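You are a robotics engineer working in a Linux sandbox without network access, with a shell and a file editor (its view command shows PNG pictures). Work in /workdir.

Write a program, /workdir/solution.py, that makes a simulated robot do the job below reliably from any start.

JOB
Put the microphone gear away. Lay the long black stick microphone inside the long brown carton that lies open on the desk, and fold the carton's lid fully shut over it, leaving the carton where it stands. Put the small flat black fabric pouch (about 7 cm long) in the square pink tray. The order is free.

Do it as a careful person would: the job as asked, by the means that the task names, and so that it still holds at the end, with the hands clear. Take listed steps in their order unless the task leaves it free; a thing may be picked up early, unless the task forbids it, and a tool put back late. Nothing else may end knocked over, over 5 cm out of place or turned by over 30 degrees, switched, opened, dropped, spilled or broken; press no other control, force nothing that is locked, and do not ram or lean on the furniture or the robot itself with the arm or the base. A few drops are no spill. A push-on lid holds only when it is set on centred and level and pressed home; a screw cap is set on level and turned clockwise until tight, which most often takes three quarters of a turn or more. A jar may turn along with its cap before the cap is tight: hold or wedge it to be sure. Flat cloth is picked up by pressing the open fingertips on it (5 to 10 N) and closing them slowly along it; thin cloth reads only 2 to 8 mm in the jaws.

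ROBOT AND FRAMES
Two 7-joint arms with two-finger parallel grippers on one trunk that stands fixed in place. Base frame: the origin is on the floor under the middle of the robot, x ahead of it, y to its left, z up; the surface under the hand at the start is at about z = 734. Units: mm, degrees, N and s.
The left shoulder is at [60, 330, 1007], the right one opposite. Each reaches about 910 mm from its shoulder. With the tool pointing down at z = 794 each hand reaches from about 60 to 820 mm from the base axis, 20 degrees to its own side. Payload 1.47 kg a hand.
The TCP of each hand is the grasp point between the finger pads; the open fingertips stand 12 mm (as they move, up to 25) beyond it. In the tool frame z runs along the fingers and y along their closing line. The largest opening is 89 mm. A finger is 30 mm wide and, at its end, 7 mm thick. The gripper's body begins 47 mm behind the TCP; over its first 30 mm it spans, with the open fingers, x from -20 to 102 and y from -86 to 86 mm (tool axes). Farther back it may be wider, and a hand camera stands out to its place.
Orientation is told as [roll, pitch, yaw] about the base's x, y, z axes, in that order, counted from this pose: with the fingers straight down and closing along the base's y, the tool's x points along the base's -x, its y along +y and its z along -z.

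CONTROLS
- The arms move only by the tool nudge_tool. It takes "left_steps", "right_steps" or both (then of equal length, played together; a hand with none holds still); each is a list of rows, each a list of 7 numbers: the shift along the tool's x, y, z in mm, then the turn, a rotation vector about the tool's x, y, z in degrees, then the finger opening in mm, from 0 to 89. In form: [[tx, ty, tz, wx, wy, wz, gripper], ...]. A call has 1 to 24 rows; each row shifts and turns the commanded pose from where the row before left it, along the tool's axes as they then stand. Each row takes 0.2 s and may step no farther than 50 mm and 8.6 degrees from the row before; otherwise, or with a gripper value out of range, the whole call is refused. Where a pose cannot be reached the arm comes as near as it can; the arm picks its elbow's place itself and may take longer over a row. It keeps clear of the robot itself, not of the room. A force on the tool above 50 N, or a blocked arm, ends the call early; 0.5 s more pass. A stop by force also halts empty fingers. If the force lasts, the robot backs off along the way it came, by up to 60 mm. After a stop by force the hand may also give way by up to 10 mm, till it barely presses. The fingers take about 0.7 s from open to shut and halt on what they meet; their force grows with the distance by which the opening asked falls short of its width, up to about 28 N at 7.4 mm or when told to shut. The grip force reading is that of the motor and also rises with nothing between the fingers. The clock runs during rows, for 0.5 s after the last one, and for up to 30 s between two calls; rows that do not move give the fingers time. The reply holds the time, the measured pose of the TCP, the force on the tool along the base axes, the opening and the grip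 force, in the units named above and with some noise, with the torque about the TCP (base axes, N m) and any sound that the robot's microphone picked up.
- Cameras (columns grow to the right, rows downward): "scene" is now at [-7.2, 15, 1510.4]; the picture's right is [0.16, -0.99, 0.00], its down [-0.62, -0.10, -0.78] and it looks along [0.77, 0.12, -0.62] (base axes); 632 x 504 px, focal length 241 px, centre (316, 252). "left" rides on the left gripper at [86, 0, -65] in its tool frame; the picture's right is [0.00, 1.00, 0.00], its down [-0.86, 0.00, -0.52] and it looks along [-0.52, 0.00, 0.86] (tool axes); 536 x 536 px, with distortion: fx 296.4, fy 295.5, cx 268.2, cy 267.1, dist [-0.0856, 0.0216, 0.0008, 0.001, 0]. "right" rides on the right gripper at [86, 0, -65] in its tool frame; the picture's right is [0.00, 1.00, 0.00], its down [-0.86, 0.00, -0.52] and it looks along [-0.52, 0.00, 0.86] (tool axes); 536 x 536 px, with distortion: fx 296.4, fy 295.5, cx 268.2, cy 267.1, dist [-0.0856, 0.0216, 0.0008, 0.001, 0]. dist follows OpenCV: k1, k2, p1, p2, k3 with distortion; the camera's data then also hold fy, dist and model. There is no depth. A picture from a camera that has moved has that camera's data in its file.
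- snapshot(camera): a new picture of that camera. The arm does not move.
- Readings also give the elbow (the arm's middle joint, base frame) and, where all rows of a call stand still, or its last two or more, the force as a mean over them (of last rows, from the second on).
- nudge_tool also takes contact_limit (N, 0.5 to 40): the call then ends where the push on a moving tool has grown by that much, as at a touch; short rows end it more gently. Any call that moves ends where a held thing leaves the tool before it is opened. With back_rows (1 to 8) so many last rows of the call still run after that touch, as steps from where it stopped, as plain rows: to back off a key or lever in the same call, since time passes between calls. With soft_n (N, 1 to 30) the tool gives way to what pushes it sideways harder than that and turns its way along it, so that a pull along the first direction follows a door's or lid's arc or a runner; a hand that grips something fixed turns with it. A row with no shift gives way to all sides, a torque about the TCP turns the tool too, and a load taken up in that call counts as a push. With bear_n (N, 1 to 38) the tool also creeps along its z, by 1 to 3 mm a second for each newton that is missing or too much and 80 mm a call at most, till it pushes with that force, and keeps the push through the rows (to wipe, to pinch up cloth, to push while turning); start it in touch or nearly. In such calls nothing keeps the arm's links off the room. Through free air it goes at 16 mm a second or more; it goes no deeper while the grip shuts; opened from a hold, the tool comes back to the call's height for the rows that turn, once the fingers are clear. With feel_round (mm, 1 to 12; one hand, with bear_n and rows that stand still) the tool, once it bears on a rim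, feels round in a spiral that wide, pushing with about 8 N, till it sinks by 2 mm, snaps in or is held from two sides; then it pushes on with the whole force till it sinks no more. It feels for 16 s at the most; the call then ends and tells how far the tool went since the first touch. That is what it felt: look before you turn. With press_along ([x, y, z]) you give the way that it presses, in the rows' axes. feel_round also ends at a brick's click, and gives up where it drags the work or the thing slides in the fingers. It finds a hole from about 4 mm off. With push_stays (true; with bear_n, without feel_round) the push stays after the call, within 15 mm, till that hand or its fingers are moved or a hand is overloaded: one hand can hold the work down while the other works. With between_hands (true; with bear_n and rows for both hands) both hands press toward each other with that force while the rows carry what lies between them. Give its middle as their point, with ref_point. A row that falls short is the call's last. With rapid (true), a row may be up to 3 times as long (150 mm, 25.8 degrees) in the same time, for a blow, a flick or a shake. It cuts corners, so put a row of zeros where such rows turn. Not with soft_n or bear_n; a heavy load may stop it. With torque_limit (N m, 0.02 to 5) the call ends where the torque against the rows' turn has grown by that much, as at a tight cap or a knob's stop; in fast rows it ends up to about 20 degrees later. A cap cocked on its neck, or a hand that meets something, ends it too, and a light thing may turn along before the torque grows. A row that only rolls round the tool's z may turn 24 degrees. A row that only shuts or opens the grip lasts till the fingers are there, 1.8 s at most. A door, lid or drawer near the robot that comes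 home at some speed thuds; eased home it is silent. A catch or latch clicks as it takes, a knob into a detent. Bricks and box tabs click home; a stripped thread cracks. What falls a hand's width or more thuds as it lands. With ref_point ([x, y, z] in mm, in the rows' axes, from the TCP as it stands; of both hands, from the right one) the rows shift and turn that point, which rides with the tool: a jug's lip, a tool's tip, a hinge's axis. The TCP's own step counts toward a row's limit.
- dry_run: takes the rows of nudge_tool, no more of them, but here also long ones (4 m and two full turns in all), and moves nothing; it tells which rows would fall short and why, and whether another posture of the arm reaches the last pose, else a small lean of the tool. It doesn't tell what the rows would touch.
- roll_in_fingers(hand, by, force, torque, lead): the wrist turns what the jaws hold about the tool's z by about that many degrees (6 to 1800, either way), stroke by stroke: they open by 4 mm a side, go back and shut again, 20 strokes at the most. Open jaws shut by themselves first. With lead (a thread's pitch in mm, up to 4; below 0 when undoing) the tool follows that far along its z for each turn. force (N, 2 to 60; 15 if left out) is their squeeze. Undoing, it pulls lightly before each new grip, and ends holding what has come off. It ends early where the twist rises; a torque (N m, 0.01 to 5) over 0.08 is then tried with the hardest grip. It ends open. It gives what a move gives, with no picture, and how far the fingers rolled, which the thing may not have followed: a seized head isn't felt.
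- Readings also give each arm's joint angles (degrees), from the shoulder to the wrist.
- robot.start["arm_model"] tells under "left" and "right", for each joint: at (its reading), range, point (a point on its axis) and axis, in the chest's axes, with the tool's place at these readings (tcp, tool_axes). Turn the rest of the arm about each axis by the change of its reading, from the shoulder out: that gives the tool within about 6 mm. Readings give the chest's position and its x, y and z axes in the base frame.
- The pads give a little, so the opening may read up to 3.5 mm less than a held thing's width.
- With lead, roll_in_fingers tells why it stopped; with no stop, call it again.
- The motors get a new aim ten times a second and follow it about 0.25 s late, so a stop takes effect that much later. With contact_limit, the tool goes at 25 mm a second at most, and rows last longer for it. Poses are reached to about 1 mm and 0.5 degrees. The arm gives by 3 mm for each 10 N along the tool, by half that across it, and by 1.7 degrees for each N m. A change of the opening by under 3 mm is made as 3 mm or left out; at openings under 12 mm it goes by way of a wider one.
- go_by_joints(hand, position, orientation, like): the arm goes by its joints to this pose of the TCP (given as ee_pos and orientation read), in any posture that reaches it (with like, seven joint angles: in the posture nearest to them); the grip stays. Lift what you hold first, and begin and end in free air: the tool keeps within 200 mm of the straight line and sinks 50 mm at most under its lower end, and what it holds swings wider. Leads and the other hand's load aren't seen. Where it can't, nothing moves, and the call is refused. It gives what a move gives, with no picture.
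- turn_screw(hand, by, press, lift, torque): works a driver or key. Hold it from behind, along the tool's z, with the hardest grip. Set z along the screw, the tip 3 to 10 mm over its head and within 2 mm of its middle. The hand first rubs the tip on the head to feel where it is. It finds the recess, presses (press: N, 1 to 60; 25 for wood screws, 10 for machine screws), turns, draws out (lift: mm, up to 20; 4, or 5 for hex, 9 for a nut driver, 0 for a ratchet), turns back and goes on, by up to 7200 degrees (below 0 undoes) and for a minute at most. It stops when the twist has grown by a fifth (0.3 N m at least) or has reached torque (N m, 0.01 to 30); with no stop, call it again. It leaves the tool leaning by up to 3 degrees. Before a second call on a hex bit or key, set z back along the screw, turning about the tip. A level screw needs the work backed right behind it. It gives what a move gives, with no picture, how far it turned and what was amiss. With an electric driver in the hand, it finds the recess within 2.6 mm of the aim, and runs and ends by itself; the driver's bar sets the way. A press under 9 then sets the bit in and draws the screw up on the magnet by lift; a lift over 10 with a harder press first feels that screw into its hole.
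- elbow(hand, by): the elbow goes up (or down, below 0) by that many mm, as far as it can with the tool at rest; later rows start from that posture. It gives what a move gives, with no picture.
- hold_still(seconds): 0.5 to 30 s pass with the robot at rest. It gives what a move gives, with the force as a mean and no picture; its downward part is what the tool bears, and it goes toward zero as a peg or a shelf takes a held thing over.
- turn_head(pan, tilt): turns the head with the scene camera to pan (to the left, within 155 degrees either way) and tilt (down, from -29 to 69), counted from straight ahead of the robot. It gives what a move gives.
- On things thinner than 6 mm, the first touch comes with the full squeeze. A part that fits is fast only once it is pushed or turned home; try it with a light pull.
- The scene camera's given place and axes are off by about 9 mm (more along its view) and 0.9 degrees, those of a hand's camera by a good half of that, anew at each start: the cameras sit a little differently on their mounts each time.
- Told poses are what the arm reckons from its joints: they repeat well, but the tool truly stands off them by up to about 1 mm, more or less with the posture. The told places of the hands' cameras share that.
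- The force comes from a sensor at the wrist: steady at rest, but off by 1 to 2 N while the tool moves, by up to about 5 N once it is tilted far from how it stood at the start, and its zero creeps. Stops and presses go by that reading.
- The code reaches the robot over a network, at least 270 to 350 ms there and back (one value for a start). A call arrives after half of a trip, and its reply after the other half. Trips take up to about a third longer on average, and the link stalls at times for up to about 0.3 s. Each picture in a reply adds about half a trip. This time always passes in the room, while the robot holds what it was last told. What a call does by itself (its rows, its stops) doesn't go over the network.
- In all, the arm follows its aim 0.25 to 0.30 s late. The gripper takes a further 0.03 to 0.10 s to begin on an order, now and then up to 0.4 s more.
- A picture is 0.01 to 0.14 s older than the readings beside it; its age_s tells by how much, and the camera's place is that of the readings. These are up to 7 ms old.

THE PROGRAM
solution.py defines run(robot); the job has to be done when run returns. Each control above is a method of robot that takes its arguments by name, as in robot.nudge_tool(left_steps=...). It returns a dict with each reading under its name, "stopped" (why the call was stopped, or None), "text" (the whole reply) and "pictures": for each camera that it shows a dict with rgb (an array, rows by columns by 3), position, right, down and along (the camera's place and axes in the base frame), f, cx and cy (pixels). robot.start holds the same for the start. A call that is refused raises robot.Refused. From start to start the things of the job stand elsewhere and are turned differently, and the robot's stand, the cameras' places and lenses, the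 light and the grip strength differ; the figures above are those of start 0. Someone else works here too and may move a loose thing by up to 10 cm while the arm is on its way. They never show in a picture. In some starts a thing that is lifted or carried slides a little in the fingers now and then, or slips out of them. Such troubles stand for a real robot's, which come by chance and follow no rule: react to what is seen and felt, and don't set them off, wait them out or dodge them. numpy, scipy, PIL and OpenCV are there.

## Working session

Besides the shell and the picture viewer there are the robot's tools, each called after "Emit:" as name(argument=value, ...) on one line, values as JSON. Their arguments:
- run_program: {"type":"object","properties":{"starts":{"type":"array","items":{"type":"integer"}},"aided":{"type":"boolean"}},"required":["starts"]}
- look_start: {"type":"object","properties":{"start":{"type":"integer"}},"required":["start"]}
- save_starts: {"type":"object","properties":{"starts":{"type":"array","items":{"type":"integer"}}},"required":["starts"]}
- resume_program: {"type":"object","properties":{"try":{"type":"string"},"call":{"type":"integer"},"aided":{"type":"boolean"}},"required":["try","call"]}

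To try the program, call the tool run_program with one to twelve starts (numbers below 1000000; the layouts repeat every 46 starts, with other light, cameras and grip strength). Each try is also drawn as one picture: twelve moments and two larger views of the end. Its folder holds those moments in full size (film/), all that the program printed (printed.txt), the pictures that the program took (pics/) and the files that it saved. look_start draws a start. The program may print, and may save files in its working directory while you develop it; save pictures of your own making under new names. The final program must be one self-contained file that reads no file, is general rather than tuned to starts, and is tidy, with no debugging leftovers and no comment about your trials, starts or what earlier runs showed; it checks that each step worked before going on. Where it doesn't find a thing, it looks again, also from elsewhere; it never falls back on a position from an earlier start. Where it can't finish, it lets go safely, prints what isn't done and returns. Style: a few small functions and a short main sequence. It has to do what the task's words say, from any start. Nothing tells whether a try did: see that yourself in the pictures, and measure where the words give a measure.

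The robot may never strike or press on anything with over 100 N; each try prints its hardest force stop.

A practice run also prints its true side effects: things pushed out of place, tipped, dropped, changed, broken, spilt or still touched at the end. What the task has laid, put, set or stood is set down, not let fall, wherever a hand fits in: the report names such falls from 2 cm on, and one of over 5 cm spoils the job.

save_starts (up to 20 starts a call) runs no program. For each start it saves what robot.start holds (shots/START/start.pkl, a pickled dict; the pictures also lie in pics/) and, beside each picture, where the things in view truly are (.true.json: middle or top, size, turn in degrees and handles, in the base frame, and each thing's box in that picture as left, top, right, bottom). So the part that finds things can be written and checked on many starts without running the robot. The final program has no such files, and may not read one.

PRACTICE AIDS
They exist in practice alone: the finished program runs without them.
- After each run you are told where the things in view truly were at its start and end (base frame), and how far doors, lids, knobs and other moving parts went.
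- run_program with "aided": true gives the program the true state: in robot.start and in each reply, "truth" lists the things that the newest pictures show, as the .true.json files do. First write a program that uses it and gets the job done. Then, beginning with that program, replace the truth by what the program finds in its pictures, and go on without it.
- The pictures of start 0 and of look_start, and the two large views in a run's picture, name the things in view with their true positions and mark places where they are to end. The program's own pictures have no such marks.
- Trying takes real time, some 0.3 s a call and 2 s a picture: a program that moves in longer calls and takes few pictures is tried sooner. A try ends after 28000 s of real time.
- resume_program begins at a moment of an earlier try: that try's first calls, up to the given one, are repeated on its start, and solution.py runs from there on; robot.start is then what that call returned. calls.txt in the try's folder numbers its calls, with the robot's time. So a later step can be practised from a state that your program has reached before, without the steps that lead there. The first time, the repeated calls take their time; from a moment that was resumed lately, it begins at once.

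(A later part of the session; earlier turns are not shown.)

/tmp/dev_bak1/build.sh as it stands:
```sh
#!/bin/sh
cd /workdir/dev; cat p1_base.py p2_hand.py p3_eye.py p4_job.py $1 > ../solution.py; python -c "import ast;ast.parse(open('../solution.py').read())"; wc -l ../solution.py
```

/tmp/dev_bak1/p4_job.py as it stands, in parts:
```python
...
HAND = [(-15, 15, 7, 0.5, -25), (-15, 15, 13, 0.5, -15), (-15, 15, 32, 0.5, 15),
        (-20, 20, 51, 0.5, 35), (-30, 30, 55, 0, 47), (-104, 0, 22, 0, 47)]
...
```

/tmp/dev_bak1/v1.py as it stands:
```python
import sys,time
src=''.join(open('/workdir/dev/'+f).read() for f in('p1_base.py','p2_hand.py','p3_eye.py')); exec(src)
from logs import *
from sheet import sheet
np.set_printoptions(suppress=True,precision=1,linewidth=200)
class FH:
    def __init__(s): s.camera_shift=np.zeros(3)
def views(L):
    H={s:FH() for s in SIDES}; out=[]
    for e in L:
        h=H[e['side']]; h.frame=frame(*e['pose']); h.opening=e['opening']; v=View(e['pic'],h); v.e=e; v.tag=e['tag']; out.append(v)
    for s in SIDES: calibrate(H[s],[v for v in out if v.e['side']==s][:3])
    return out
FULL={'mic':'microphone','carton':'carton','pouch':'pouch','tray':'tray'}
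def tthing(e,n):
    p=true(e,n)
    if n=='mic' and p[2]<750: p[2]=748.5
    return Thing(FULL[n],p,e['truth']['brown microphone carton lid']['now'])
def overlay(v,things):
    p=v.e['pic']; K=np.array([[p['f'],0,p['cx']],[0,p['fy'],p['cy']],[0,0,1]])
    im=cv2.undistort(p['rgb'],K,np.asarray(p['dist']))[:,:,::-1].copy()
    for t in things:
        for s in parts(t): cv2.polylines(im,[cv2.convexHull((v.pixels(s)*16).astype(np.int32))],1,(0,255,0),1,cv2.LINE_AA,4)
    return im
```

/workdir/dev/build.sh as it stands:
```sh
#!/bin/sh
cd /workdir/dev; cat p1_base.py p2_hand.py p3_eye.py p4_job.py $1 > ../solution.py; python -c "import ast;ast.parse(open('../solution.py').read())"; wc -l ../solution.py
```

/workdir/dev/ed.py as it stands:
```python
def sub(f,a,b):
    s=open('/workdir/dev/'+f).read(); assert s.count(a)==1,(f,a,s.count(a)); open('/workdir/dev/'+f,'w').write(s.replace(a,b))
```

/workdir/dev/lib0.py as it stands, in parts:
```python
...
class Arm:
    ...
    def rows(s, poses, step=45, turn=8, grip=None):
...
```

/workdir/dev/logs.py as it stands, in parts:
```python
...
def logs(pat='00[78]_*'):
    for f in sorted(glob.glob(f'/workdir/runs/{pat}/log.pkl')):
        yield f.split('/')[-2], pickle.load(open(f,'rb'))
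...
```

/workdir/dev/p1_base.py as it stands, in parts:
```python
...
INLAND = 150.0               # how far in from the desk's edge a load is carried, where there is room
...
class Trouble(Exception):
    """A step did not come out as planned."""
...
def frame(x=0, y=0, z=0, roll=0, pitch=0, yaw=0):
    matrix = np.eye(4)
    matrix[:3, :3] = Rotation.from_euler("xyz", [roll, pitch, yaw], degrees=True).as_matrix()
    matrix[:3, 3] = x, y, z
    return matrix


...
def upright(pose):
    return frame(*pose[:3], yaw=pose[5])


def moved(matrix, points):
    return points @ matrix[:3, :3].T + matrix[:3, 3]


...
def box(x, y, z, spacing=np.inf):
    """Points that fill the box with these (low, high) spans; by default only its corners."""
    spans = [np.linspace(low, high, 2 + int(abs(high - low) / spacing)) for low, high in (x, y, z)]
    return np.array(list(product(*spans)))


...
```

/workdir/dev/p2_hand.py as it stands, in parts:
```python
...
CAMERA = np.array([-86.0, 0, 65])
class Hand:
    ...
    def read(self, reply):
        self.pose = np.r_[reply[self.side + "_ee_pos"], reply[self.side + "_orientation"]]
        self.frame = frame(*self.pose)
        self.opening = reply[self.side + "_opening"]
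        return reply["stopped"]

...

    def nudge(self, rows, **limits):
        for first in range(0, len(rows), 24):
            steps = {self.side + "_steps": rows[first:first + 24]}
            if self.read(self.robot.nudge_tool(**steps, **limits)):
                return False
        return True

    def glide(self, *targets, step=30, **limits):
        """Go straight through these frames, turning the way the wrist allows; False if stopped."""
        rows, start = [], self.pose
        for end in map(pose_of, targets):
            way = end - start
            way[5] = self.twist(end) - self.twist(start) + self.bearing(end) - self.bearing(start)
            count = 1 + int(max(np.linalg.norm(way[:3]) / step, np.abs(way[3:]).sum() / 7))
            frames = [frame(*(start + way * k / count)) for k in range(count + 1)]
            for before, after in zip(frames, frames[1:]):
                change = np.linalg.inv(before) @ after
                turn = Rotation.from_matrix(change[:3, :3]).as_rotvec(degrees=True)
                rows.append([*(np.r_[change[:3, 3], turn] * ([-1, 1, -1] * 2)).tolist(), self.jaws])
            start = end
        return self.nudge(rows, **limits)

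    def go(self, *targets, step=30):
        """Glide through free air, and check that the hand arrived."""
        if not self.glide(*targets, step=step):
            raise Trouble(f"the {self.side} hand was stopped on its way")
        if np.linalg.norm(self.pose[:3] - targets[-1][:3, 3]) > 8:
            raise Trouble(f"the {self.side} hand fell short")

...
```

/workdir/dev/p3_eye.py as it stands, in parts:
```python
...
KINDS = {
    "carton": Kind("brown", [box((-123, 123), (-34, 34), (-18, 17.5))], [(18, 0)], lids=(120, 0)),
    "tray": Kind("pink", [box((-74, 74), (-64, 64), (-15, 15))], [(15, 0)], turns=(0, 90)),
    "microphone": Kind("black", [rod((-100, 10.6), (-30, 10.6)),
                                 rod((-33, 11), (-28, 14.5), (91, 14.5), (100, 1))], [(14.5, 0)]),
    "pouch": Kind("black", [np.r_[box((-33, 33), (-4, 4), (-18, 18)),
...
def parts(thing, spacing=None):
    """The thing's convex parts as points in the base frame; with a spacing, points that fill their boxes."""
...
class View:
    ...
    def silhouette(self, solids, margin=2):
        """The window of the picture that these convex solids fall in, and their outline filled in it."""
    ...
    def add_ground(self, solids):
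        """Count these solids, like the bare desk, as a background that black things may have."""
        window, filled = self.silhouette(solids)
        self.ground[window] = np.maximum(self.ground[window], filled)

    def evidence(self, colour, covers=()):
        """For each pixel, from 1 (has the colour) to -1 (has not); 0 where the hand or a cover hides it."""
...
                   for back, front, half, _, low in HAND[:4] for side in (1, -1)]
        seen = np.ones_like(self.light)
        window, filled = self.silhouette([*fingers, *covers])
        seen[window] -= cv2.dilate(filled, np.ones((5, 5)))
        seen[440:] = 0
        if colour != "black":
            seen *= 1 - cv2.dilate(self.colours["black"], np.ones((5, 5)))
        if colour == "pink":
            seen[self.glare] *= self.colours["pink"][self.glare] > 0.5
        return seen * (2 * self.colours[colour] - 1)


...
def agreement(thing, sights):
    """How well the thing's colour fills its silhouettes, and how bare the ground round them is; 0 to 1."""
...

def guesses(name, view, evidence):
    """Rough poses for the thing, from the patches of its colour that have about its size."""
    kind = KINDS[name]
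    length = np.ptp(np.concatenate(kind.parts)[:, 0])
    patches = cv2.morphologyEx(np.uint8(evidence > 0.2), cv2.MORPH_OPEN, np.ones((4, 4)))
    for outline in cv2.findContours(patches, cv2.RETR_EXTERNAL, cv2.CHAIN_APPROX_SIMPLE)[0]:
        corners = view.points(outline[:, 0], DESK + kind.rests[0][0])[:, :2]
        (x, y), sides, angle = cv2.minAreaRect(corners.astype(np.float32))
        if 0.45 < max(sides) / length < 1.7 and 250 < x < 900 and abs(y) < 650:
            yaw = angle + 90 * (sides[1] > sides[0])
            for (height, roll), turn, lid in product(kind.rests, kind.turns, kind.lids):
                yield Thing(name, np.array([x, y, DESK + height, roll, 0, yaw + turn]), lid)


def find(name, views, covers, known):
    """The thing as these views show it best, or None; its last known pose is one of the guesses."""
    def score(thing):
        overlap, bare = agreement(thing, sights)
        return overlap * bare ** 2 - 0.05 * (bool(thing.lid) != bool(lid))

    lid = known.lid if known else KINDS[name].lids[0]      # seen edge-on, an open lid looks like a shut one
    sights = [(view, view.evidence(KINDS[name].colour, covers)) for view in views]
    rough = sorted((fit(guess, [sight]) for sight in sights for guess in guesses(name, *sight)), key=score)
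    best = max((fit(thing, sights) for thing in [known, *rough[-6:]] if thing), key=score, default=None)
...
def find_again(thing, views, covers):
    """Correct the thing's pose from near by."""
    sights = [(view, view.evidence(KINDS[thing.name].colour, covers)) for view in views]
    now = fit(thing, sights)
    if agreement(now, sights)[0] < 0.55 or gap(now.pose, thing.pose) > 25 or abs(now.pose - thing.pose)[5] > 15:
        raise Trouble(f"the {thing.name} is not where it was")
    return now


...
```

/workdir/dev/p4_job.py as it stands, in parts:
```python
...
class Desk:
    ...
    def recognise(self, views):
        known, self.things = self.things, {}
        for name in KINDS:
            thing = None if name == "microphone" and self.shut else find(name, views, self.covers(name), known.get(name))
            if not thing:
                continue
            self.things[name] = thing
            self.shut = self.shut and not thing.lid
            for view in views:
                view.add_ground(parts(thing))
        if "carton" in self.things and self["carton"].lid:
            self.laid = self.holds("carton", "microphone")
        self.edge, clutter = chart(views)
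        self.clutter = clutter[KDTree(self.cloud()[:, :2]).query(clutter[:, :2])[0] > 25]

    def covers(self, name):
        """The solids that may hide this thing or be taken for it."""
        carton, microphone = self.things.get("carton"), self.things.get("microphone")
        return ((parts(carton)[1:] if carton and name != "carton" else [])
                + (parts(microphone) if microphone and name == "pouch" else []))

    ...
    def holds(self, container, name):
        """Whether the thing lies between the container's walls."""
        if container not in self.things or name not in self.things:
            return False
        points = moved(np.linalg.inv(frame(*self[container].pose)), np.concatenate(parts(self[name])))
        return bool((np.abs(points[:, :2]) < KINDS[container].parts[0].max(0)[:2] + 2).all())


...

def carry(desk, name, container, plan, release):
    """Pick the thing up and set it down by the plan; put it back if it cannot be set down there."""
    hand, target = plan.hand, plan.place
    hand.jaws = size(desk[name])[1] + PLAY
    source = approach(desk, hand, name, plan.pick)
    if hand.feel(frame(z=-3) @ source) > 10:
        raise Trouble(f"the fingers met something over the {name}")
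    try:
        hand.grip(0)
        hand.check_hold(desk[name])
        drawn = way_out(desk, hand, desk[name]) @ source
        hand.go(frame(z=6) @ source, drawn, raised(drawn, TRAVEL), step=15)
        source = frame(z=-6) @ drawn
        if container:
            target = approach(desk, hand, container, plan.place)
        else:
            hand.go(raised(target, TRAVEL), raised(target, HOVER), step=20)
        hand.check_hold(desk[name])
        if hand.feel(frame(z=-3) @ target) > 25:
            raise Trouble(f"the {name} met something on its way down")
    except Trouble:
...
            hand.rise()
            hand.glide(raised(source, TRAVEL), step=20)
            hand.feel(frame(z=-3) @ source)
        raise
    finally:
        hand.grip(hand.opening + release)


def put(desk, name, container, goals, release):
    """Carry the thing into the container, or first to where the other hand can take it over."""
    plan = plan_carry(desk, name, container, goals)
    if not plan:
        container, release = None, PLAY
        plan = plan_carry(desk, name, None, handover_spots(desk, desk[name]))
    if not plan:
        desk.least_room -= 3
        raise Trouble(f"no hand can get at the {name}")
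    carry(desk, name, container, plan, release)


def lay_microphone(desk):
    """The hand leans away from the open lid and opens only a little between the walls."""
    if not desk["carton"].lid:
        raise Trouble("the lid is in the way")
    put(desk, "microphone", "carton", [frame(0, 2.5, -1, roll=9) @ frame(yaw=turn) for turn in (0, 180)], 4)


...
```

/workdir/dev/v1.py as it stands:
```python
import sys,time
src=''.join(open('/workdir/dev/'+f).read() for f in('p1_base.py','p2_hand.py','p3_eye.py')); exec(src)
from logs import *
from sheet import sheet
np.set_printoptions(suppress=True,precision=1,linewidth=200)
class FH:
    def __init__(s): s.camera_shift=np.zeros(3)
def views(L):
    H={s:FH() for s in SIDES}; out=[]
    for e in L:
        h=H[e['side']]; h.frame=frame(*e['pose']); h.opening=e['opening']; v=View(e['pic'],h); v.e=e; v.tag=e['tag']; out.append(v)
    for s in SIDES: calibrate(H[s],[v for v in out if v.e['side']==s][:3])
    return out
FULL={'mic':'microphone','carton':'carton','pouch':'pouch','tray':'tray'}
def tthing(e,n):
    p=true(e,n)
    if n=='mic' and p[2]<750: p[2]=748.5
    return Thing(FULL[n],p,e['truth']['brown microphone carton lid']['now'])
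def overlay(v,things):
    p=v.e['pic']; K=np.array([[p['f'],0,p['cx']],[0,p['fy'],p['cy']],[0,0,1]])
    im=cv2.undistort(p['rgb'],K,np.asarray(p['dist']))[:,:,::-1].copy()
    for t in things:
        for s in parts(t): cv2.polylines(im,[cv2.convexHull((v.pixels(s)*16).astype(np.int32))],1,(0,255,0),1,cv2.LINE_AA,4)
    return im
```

```bash
cd /workdir/dev; python - <<'E'
from ed import sub
sub('p3_eye.py','''def guesses(name, view, evidence):''','''def paleness(thing, sights):
    """How much lighter than black cloth the thing's darkest quarter is; this tells it from shadows."""
    lights = [[1.0]]
    for view, evidence in sights:
        window, filled = view.silhouette(parts(thing))
        lights.append(view.light[window][(filled > 0.9) & (evidence[window] != 0)])
    return np.percentile(np.concatenate(lights), 25) - 0.13


def guesses(name, view, evidence):''')
sub('p3_eye.py','''        return overlap * bare ** 2 - 0.05 * (bool(thing.lid) != bool(lid))

    lid = known.lid if known else KINDS[name].lids[0]      # seen edge-on, an open lid looks like a shut one
    sights = [(view, view.evidence(KINDS[name].colour, covers)) for view in views]
''','''        doubt = 1.5 * paleness(thing, sights) if kind.colour == "black" else 0
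        return overlap * bare ** 2 - doubt - 0.05 * (bool(thing.lid) != bool(lid))

    kind = KINDS[name]
    lid = known.lid if known else kind.lids[0]        # seen edge-on, an open lid looks like a shut one
    sights = [(view, view.evidence(kind.colour, covers)) for view in views]
''')
sub('p3_eye.py','''        fingers = [moved(self.frame, box((back, front), np.add((0, half + 1), self.opening / 2) * side, (low, 45)))
                   for back, front, half, _, low in HAND[:4] for side in (1, -1)]
''','''        inner = self.opening / 2
        fingers = [moved(self.frame, box((back, front), (inner, inner + half + 1), (low, 45)) * [1, side, 1])
                   for back, front, half, _, low in HAND[:4] for side in (1, -1)]
''')
sub('p4_job.py','''        for name in KINDS:
            thing = None if name == "microphone" and self.shut else find(name, views, self.covers(name), known.get(name))
            if not thing:
                continue
            self.things[name] = thing
            self.shut = self.shut and not thing.lid
            for view in views:
                view.add_ground(parts(thing))
        if "carton" in self.things and self["carton"].lid:
            self.laid = self.holds("carton", "microphone")
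''','''        for name in KINDS:
            hidden = name == "microphone" and self.shut
            if not hidden and (thing := find(name, views, self.covers(name), known.get(name))):
                self.things[name] = thing
                self.shut = self.shut and not thing.lid
                for view in views:
                    view.add_ground(parts(thing))
        if {"carton", "microphone"} <= self.things.keys() and self["carton"].lid:
            self.laid = self.holds("carton", "microphone")
''')
sub('p4_job.py','''    carry(desk, name, container, plan, release)


def lay''','''    carry(desk, name, container, plan, release)
    return bool(container)


def lay''')
sub('p4_job.py','''    """Carry the thing into the container, or first to where the other hand can take it over."""''','''    """Carry the thing into the container (True), or first to where the other hand can take it over."""''')
sub('p4_job.py','''    put(desk, "microphone", "carton", [frame(0, 2.5, -1, roll=9) @ frame(yaw=turn) for turn in (0, 180)], 4)
''','''    goals = [frame(0, 2.5, -1, roll=9) @ frame(yaw=turn) for turn in (0, 180)]
    desk.laid = put(desk, "microphone", "carton", goals, 4)
''')
E
./build.sh; awk 'length>115{print FILENAME": "FNR": "length}' p?_*.py; sed -n '/^def lookout/,$p' p4_job.py
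```

```text
698 ../solution.py
p4_job.py: 167: 118
def lookout(desk, hand, name, above):
    """The frame moved so that the camera sees the thing beside the fingers, if possible from before the lid.

    A load stays over the desk.
    """
    centre, camera = desk[name].pose[:3], moved(above, CAMERA)
    lid = parts(desk.things.get("carton", desk[name]))[-1].mean(0)
    for slant in np.sign(above[:3, 1] @ (lid - above[:3, 3])) * np.array([0.33, -0.2]):
        ray = above[:3, :3] @ [0.48, slant, -0.88]
        spot = frame(*(centre - camera - ray * (centre[2] - camera[2]) / ray[2])) @ above
        if hand.strain(spot) < np.inf and (spot[0, 3] > min(desk.edge + INLAND, above[0, 3] - 25) or not hand.loaded):
            return spot
    return above


def approach(desk, hand, name, offset):
    """Come in over the thing and look twice; returns the hand's target, this offset in the thing's frame."""
    def target():
        return upright(desk[name].pose) @ offset

    def look():
        views.append(hand.look())
        desk.things[name] = find_again(desk[name], views, desk.covers(name))

    views = []
    hand.go(lookout(desk, hand, name, raised(target(), TRAVEL)))
    look()
    hand.go(raised(target(), TRAVEL), raised(target(), HOVER), step=15)
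    look()
    hand.go(raised(target(), HOVER))
    return target()


def carry(desk, name, container, plan, release):
    """Pick the thing up and set it down by the plan; put it back if it cannot be set down there."""
    hand, target = plan.hand, plan.place
    hand.jaws = size(desk[name])[1] + PLAY
    source = approach(desk, hand, name, plan.pick)
    if hand.feel(frame(z=-3) @ source) > 10:
        raise Trouble(f"the fingers met something over the {name}")
    try:
        hand.grip(0)
        hand.check_hold(desk[name])
        drawn = way_out(desk, hand, desk[name]) @ source
        hand.go(frame(z=6) @ source, drawn, raised(drawn, TRAVEL), step=15)
        source = frame(z=-6) @ drawn
        if container:
            target = approach(desk, hand, container, plan.place)
        else:
            hand.go(raised(target, TRAVEL), raised(target, HOVER), step=20)
        hand.check_hold(desk[name])
        if hand.feel(frame(z=-3) @ target) > 25:
            raise Trouble(f"the {name} met something on its way down")
    except Trouble:
        if hand.loaded and np.linalg.norm(hand.pose[:3] - source[:3, 3]) > 10:
            hand.rise()
            hand.glide(raised(source, TRAVEL), step=20)
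            hand.feel(frame(z=-3) @ source)
        raise
    finally:
        hand.grip(hand.opening + release)


def put(desk, name, container, goals, release):
    """Carry the thing into the container (True), or first to where the other hand can take it over."""
    plan = plan_carry(desk, name, container, goals)
    if not plan:
        container, release = None, PLAY
        plan = plan_carry(desk, name, None, handover_spots(desk, desk[name]))
    if not plan:
        desk.least_room -= 3
        raise Trouble(f"no hand can get at the {name}")
    carry(desk, name, container, plan, release)
    return bool(container)


def lay_microphone(desk):
    """The hand leans away from the open lid and opens only a little between the walls."""
    if not desk["carton"].lid:
        raise Trouble("the lid is in the way")
    goals = [frame(0, 2.5, -1, roll=9) @ frame(yaw=turn) for turn in (0, 180)]
    desk.laid = put(desk, "microphone", "carton", goals, 4)


def put_pouch(desk):
    near = upright(desk["tray"].pose)[0, :2] * -15
    height = size(desk["pouch"])[2] / 2 - 12
    put(desk, "pouch", "tray", [frame(*near, height, yaw=yaw) for yaw in range(0, 360, 30)], PLAY)


def shut_lid(desk):
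    """Sweep the lid over from behind with the shut fingers, and press it lightly onto the rim."""
    def sweep(shift, turn):
        path = [frame(shift, HINGE[0] - 52 * np.cos(angle) + 15 * np.sin(angle),
                      HINGE[1] + 52 * np.sin(angle) + TIP, yaw=turn) for angle in angles]
        return [frame(y=20) @ path[0], *path]

    def cost(hand, shift, turn):
        return abs(shift) / 30 + max(effort(desk, hand, upright(desk["carton"].pose) @ step, 0, others)
                                     for step in sweep(shift, turn))

    angles = np.radians(np.linspace(np.clip(desk["carton"].lid + 20, 140, 160), 10, 14))
    others = desk.cloud("carton")
    hand, shift, turn = min(product(desk.hands, range(-90, 91, 30), (90, -90)), key=lambda way: cost(*way))
    if cost(hand, shift, turn) == np.inf:
        desk.least_room -= 3
        raise Trouble("no hand can get behind the lid")
    hand.jaws = 0.0
    if hand.feel(approach(desk, hand, "carton", sweep(shift, turn)[0])) > 7:
        raise Trouble("the fingers met something behind the lid")
    path = [upright(desk["carton"].pose) @ step for step in sweep(shift, turn)]
    hand.glide(*path[1:], step=4, contact_limit=8)
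    if gap(hand.pose, path[-1][:, 3]) < 5:
        hand.feel(path[-1] @ frame(z=-14))
        desk.shut = abs(hand.pose[2] - TIP - desk["carton"].pose[2] - HINGE[1]) < 2.5
    if not desk.shut:
        raise Trouble("the lid did not come down on the rim")
    desk.things["carton"] = desk["carton"]._replace(lid=0)


def undone(desk):
    """What is still to do, as pairs of a description and its step."""
    checks = [(desk.laid, "the microphone is not in the carton", lay_microphone),
              (desk.shut, "the lid is not shut", shut_lid),
              (desk.holds("tray", "pouch"), "the pouch is not in the tray", put_pouch)]
    return [(text, step) for done, text, step in checks if not done]


def run(robot):
    desk = Desk(robot)
    for rounds_left in reversed(range(ROUNDS)):
        try:
            desk.clear_hands()
            desk.survey()
            steps = [step for _, step in undone(desk) if step is not shut_lid or desk.laid]
            if not steps or not rounds_left:
                break
            steps[desk.setbacks % len(steps)](desk)
        except (Trouble, robot.Refused) as trouble:
            print("Setback:", trouble)
            desk.setbacks += 1
    print("; ".join("Not done: " + text for text, _ in undone(desk)) or "Done.")
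```

```bash
cd /workdir/dev; python - <<'E'
from ed import sub
sub('p2_hand.py','''    def nudge(self, rows, **limits):
        for first in range(0, len(rows), 24):
            steps = {self.side + "_steps": rows[first:first + 24]}
            if self.read(self.robot.nudge_tool(**steps, **limits)):
                return False
        return True
''','''    def nudge(self, rows, **limits):
        """Run the rows; returns why they were stopped, or None."""
        for first in range(0, len(rows), 24):
            steps = {self.side + "_steps": rows[first:first + 24]}
            if stopped := self.read(self.robot.nudge_tool(**steps, **limits)):
                return stopped
        return None
''')
sub('p2_hand.py','turning the way the wrist allows; False if stopped."""','turning the way that the wrist allows."""')
sub('p2_hand.py','''        if not self.glide(*targets, step=step):
            raise Trouble(f"the {self.side} hand was stopped on its way")
''','''        if stopped := self.glide(*targets, step=step):
            raise Trouble(stopped)
''')
sub('p4_job.py','''    """The frame moved so that the camera sees the thing beside the fingers, if possible from before the lid.

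    A load stays over the desk.
    """
    centre, camera = desk[name].pose[:3], moved(above, CAMERA)
''','''    """The frame moved so that the thing shows beside the fingers, if possible from before the lid."""
    centre, camera = desk[name].pose[:3], moved(above, CAMERA)
    nearest = min(desk.edge + INLAND, above[0, 3] - 25) if hand.loaded else 0
''')
sub('p4_job.py','(spot[0, 3] > min(desk.edge + INLAND, above[0, 3] - 25) or not hand.loaded)','spot[0, 3] > nearest')
E
cat > t17.py <<'E'
from v1 import *
import re
rng=np.random.default_rng(int(sys.argv[2])); N={'mic':'mic','car':'carton','pou':'pouch','tra':'tray'}; C={}
for n,L in logs(sys.argv[1]):
    A=[(int(m[1]),N[m[2]]) for m in re.finditer(r'again (\d+) (\w+)',open(f'/workdir/runs/{n}/out.txt').read())][:12]
    V=views(L[:6]+[L[i-1] for i,_ in A])[6:]
    for k in range(0,len(A)-1,2):
        name=A[k][1]; W=V[k:k+2]
        if A[k+1][1]!=name: break
        e=W[0].e; c=tthing(e,'carton'); c=c._replace(lid=c.lid if c.lid>45 else 0); t=c if name=='carton' else tthing(e,name)._replace(lid=0)
        cov=[] if name=='carton' else parts(c)[1:]
        for rep in range(5):
            d,a=rng.uniform(12,100),rng.uniform(0,6.3); g=t._replace(pose=t.pose+[d*np.cos(a),d*np.sin(a),0,0,0,rng.uniform(-25,25)*rng.integers(2)])
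            try: f=find_again(find_again(g,W[:1],cov),W,cov)
            except Trouble: C[name,'rej']=C.get((name,'rej'),0)+1; continue
            err=moved(np.linalg.inv(upright(t.pose)),f.pose[:3])[:2]; dy=f.pose[5]-t.pose[5]; bad=abs(err[1])>5 or abs(err[0])>7 or abs(dy)>5
            C[name,'BAD' if bad else 'ok']=C.get((name,'BAD' if bad else 'ok'),0)+1
            if bad: print(n,A[k],'moved %.0f'%d,err,'%.0f'%dy,'%.2f'%agreement(f,[(v,v.evidence(KINDS[t.name].colour,cov)) for v in W])[0])
print(sorted(C.items()))
E
(OMP_NUM_THREADS=1 timeout 570 python t17.py '011_*' 1 > /tmp/a.txt &  OMP_NUM_THREADS=1 timeout 570 python t17.py '012_*' 2 > /tmp/b.txt; wait); tail -n 14 /tmp/a.txt /tmp/b.txt
```

```text
==> /tmp/a.txt <==
011_start28 (21, 'mic') moved 75 [61.7 -2.9] -2 0.73
[(('carton', 'ok'), 15), (('carton', 'rej'), 80), (('mic', 'BAD'), 1), (('mic', 'ok'), 11), (('mic', 'rej'), 83), (('pouch', 'ok'), 8), (('pouch', 'rej'), 52), (('tray', 'ok'), 7), (('tray', 'rej'), 53)]

==> /tmp/b.txt <==
012_start28 (23, 'carton') moved 26 [-27.    1.8] 0 0.92
[(('carton', 'BAD'), 1), (('carton', 'ok'), 4), (('carton', 'rej'), 45), (('mic', 'ok'), 2), (('mic', 'rej'), 28), (('pouch', 'ok'), 3), (('pouch', 'rej'), 22), (('tray', 'ok'), 2), (('tray', 'rej'), 23)]
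```

```bash
cd /workdir/dev; sed -i 's/agreement(now, sights)\[0\] < 0.55/agreement(now, sights)[0] < 0.6/' p3_eye.py; python mkstage.py 12=flat 2=pouch; cat dbg.py stage.py > both.py; ./build.sh both.py
```

```text
781 ../solution.py
```

Emit:
run_program(starts=[12,2], aided=true)

```text
start 12: the program ran to its end; ended at 264 s after 119 calls; force stops 0; side effects: none; picture: runs/015_start12/film.png
truly, at the start (base frame, mm): shotgun microphone middle [413.0, -183.0, 748.0], turned 77.0 degrees; brown microphone carton middle [488.0, 188.0, 752.0], turned -23.0 degrees; black microphone pouch middle [399.0, -19.0, 754.0], turned -79.0 degrees; pink tray top [700.0, -220.0, 737.0], turned -90.0 degrees; brown microphone carton lid middle [508.0, 234.0, 802.0], turned to 120.0 degrees (shut 0.0, open 170.0); tester key middle [658.0, 203.0, 754.0], slid to -0.0 (shut 0.0, open 2.0); gain dial middle [672.0, -94.0, 775.0], turned to 120.0 degrees (shut 0.0, open 240.0); recorder power switch middle [670.0, -28.0, 768.0], slid to 0.0 (shut 0.0, open 12.0); battery tester middle [685.0, 220.0, 748.0], turned -90.0 degrees; record key middle [686.0, -66.0, 766.0], slid to -0.0 (shut 0.0, open 2.0)
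truly, at the end (base frame, mm): brown microphone carton middle [488.0, 189.0, 752.0], turned -23.0 degrees; black microphone pouch middle [685.0, -221.0, 744.0], turned 5.0 degrees; pink tray top [700.0, -220.0, 737.0], turned -90.0 degrees; brown microphone carton lid middle [488.0, 189.0, 771.0], turned to -0.0 degrees (shut 0.0, open 170.0); rubber stamp middle [520.0, -470.0, 773.0], turned -80.0 degrees; ink pad middle [490.0, -650.0, 742.0], turned -90.0 degrees; rechargeable battery middle [647.0, 450.0, 745.0], turned -94.0 degrees
truly, parts that move: brown microphone carton lid turns from 0 (shut) to 170 (open) degrees: 120 at the start, -0 to 120.1 on the way, -0 at the end; tester key slides from 0 (shut) to 2 (open) mm: -0 at the start, -0 to -0 on the way, -0 at the end; gain dial turns from 0 (shut) to 240 (open) degrees: 120 at the start, 120 to 120 on the way, 120 at the end; recorder power switch slides from 0 (shut) to 12 (open) mm: 0 at the start, 0 to 0 on the way, 0 at the end; record key slides from 0 (shut) to 2 (open) mm: -0 at the start, -0 to -0 on the way, -0 at the end; battery charger switch slides from 0 (shut) to 12 (open) mm: 0 at the start, 0 to 0 on the way, 0 at the end; spare microphone box lid turns from 0 (shut) to 170 (open) degrees: -0 at the start, -0 to -0 on the way, -0 at the end; microphone head turns from 0 (shut) to 60 (open) degrees: 0 at the start, 0 to 0 on the way, 0 at the end
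Done.

start 2: the program ran to its end; ended at 280 s after 130 calls; force stops 0; side effects: none; picture: runs/015_start2/film.png
truly, at the start (base frame, mm): shotgun microphone middle [458.0, -232.0, 748.0], turned 30.0 degrees; brown microphone carton middle [469.0, 17.0, 752.0], turned 98.0 degrees; black microphone pouch middle [609.0, 94.0, 754.0], turned 42.0 degrees; pink tray top [750.0, -170.0, 737.0], turned -90.0 degrees; brown microphone carton lid middle [419.0, 10.0, 802.0], turned to 120.0 degrees (shut 0.0, open 170.0); rubber stamp middle [570.0, -420.0, 773.0], turned -80.0 degrees; spare microphone box lid middle [730.0, -330.0, 763.0], turned to -0.0 degrees (shut 0.0, open 170.0); spare lavalier microphone box middle [730.0, -330.0, 748.0], turned -98.0 degrees; pink tray middle [750.0, -170.0, 749.0], turned -90.0 degrees; stapler arm middle [761.0, -460.0, 775.0], turned to -0.0 degrees (shut 0.0, open 9.0); gain dial middle [722.0, -44.0, 775.0], turned to 120.0 degrees (shut 0.0, open 240.0); stapler middle [760.0, -460.0, 750.0], turned -5.0 degrees; record key middle [736.0, -16.0, 766.0], slid to -0.0 (shut 0.0, open 2.0); ink pad middle [540.0, -600.0, 742.0], turned -90.0 degrees; tester key middle [708.0, 253.0, 754.0], slid to -0.0 (shut 0.0, open 2.0); recorder power switch middle [720.0, 22.0, 768.0], slid to 0.0 (shut 0.0, open 12.0)
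truly, at the end (base frame, mm): brown microphone carton middle [469.0, 17.0, 752.0], turned 98.0 degrees; black microphone pouch middle [735.0, -171.0, 758.0], turned 90.0 degrees; pink tray top [750.0, -170.0, 737.0], turned -90.0 degrees; brown microphone carton lid middle [469.0, 17.0, 771.0], turned to -0.0 degrees (shut 0.0, open 170.0); rubber stamp middle [570.0, -420.0, 773.0], turned -80.0 degrees; ink pad middle [540.0, -600.0, 742.0], turned -90.0 degrees
truly, parts that move: brown microphone carton lid turns from 0 (shut) to 170 (open) degrees: 120 at the start, -0 to 120.9 on the way, -0 at the end; spare microphone box lid turns from 0 (shut) to 170 (open) degrees: -0 at the start, -0 to -0 on the way, -0 at the end; stapler arm turns from 0 (shut) to 9 (open) degrees: -0 at the start, -0 to -0 on the way, -0 at the end; gain dial turns from 0 (shut) to 240 (open) degrees: 120 at the start, 120 to 120 on the way, 120 at the end; record key slides from 0 (shut) to 2 (open) mm: -0 at the start, -0 to -0 on the way, -0 at the end; tester key slides from 0 (shut) to 2 (open) mm: -0 at the start, -0 to -0 on the way, -0 at the end; recorder power switch slides from 0 (shut) to 12 (open) mm: 0 at the start, 0 to 0 on the way, 0 at the end; battery charger switch slides from 0 (shut) to 12 (open) mm: 0 at the start, 0 to 0 on the way, 0 at the end
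Done.
```

```bash
cd /workdir/dev; ./build.sh; cp ../solution.py /workdir/dev/sol_v1.py; grep -n "open(\|pickle\|truth" ../solution.py
```

```text
697 ../solution.py
```

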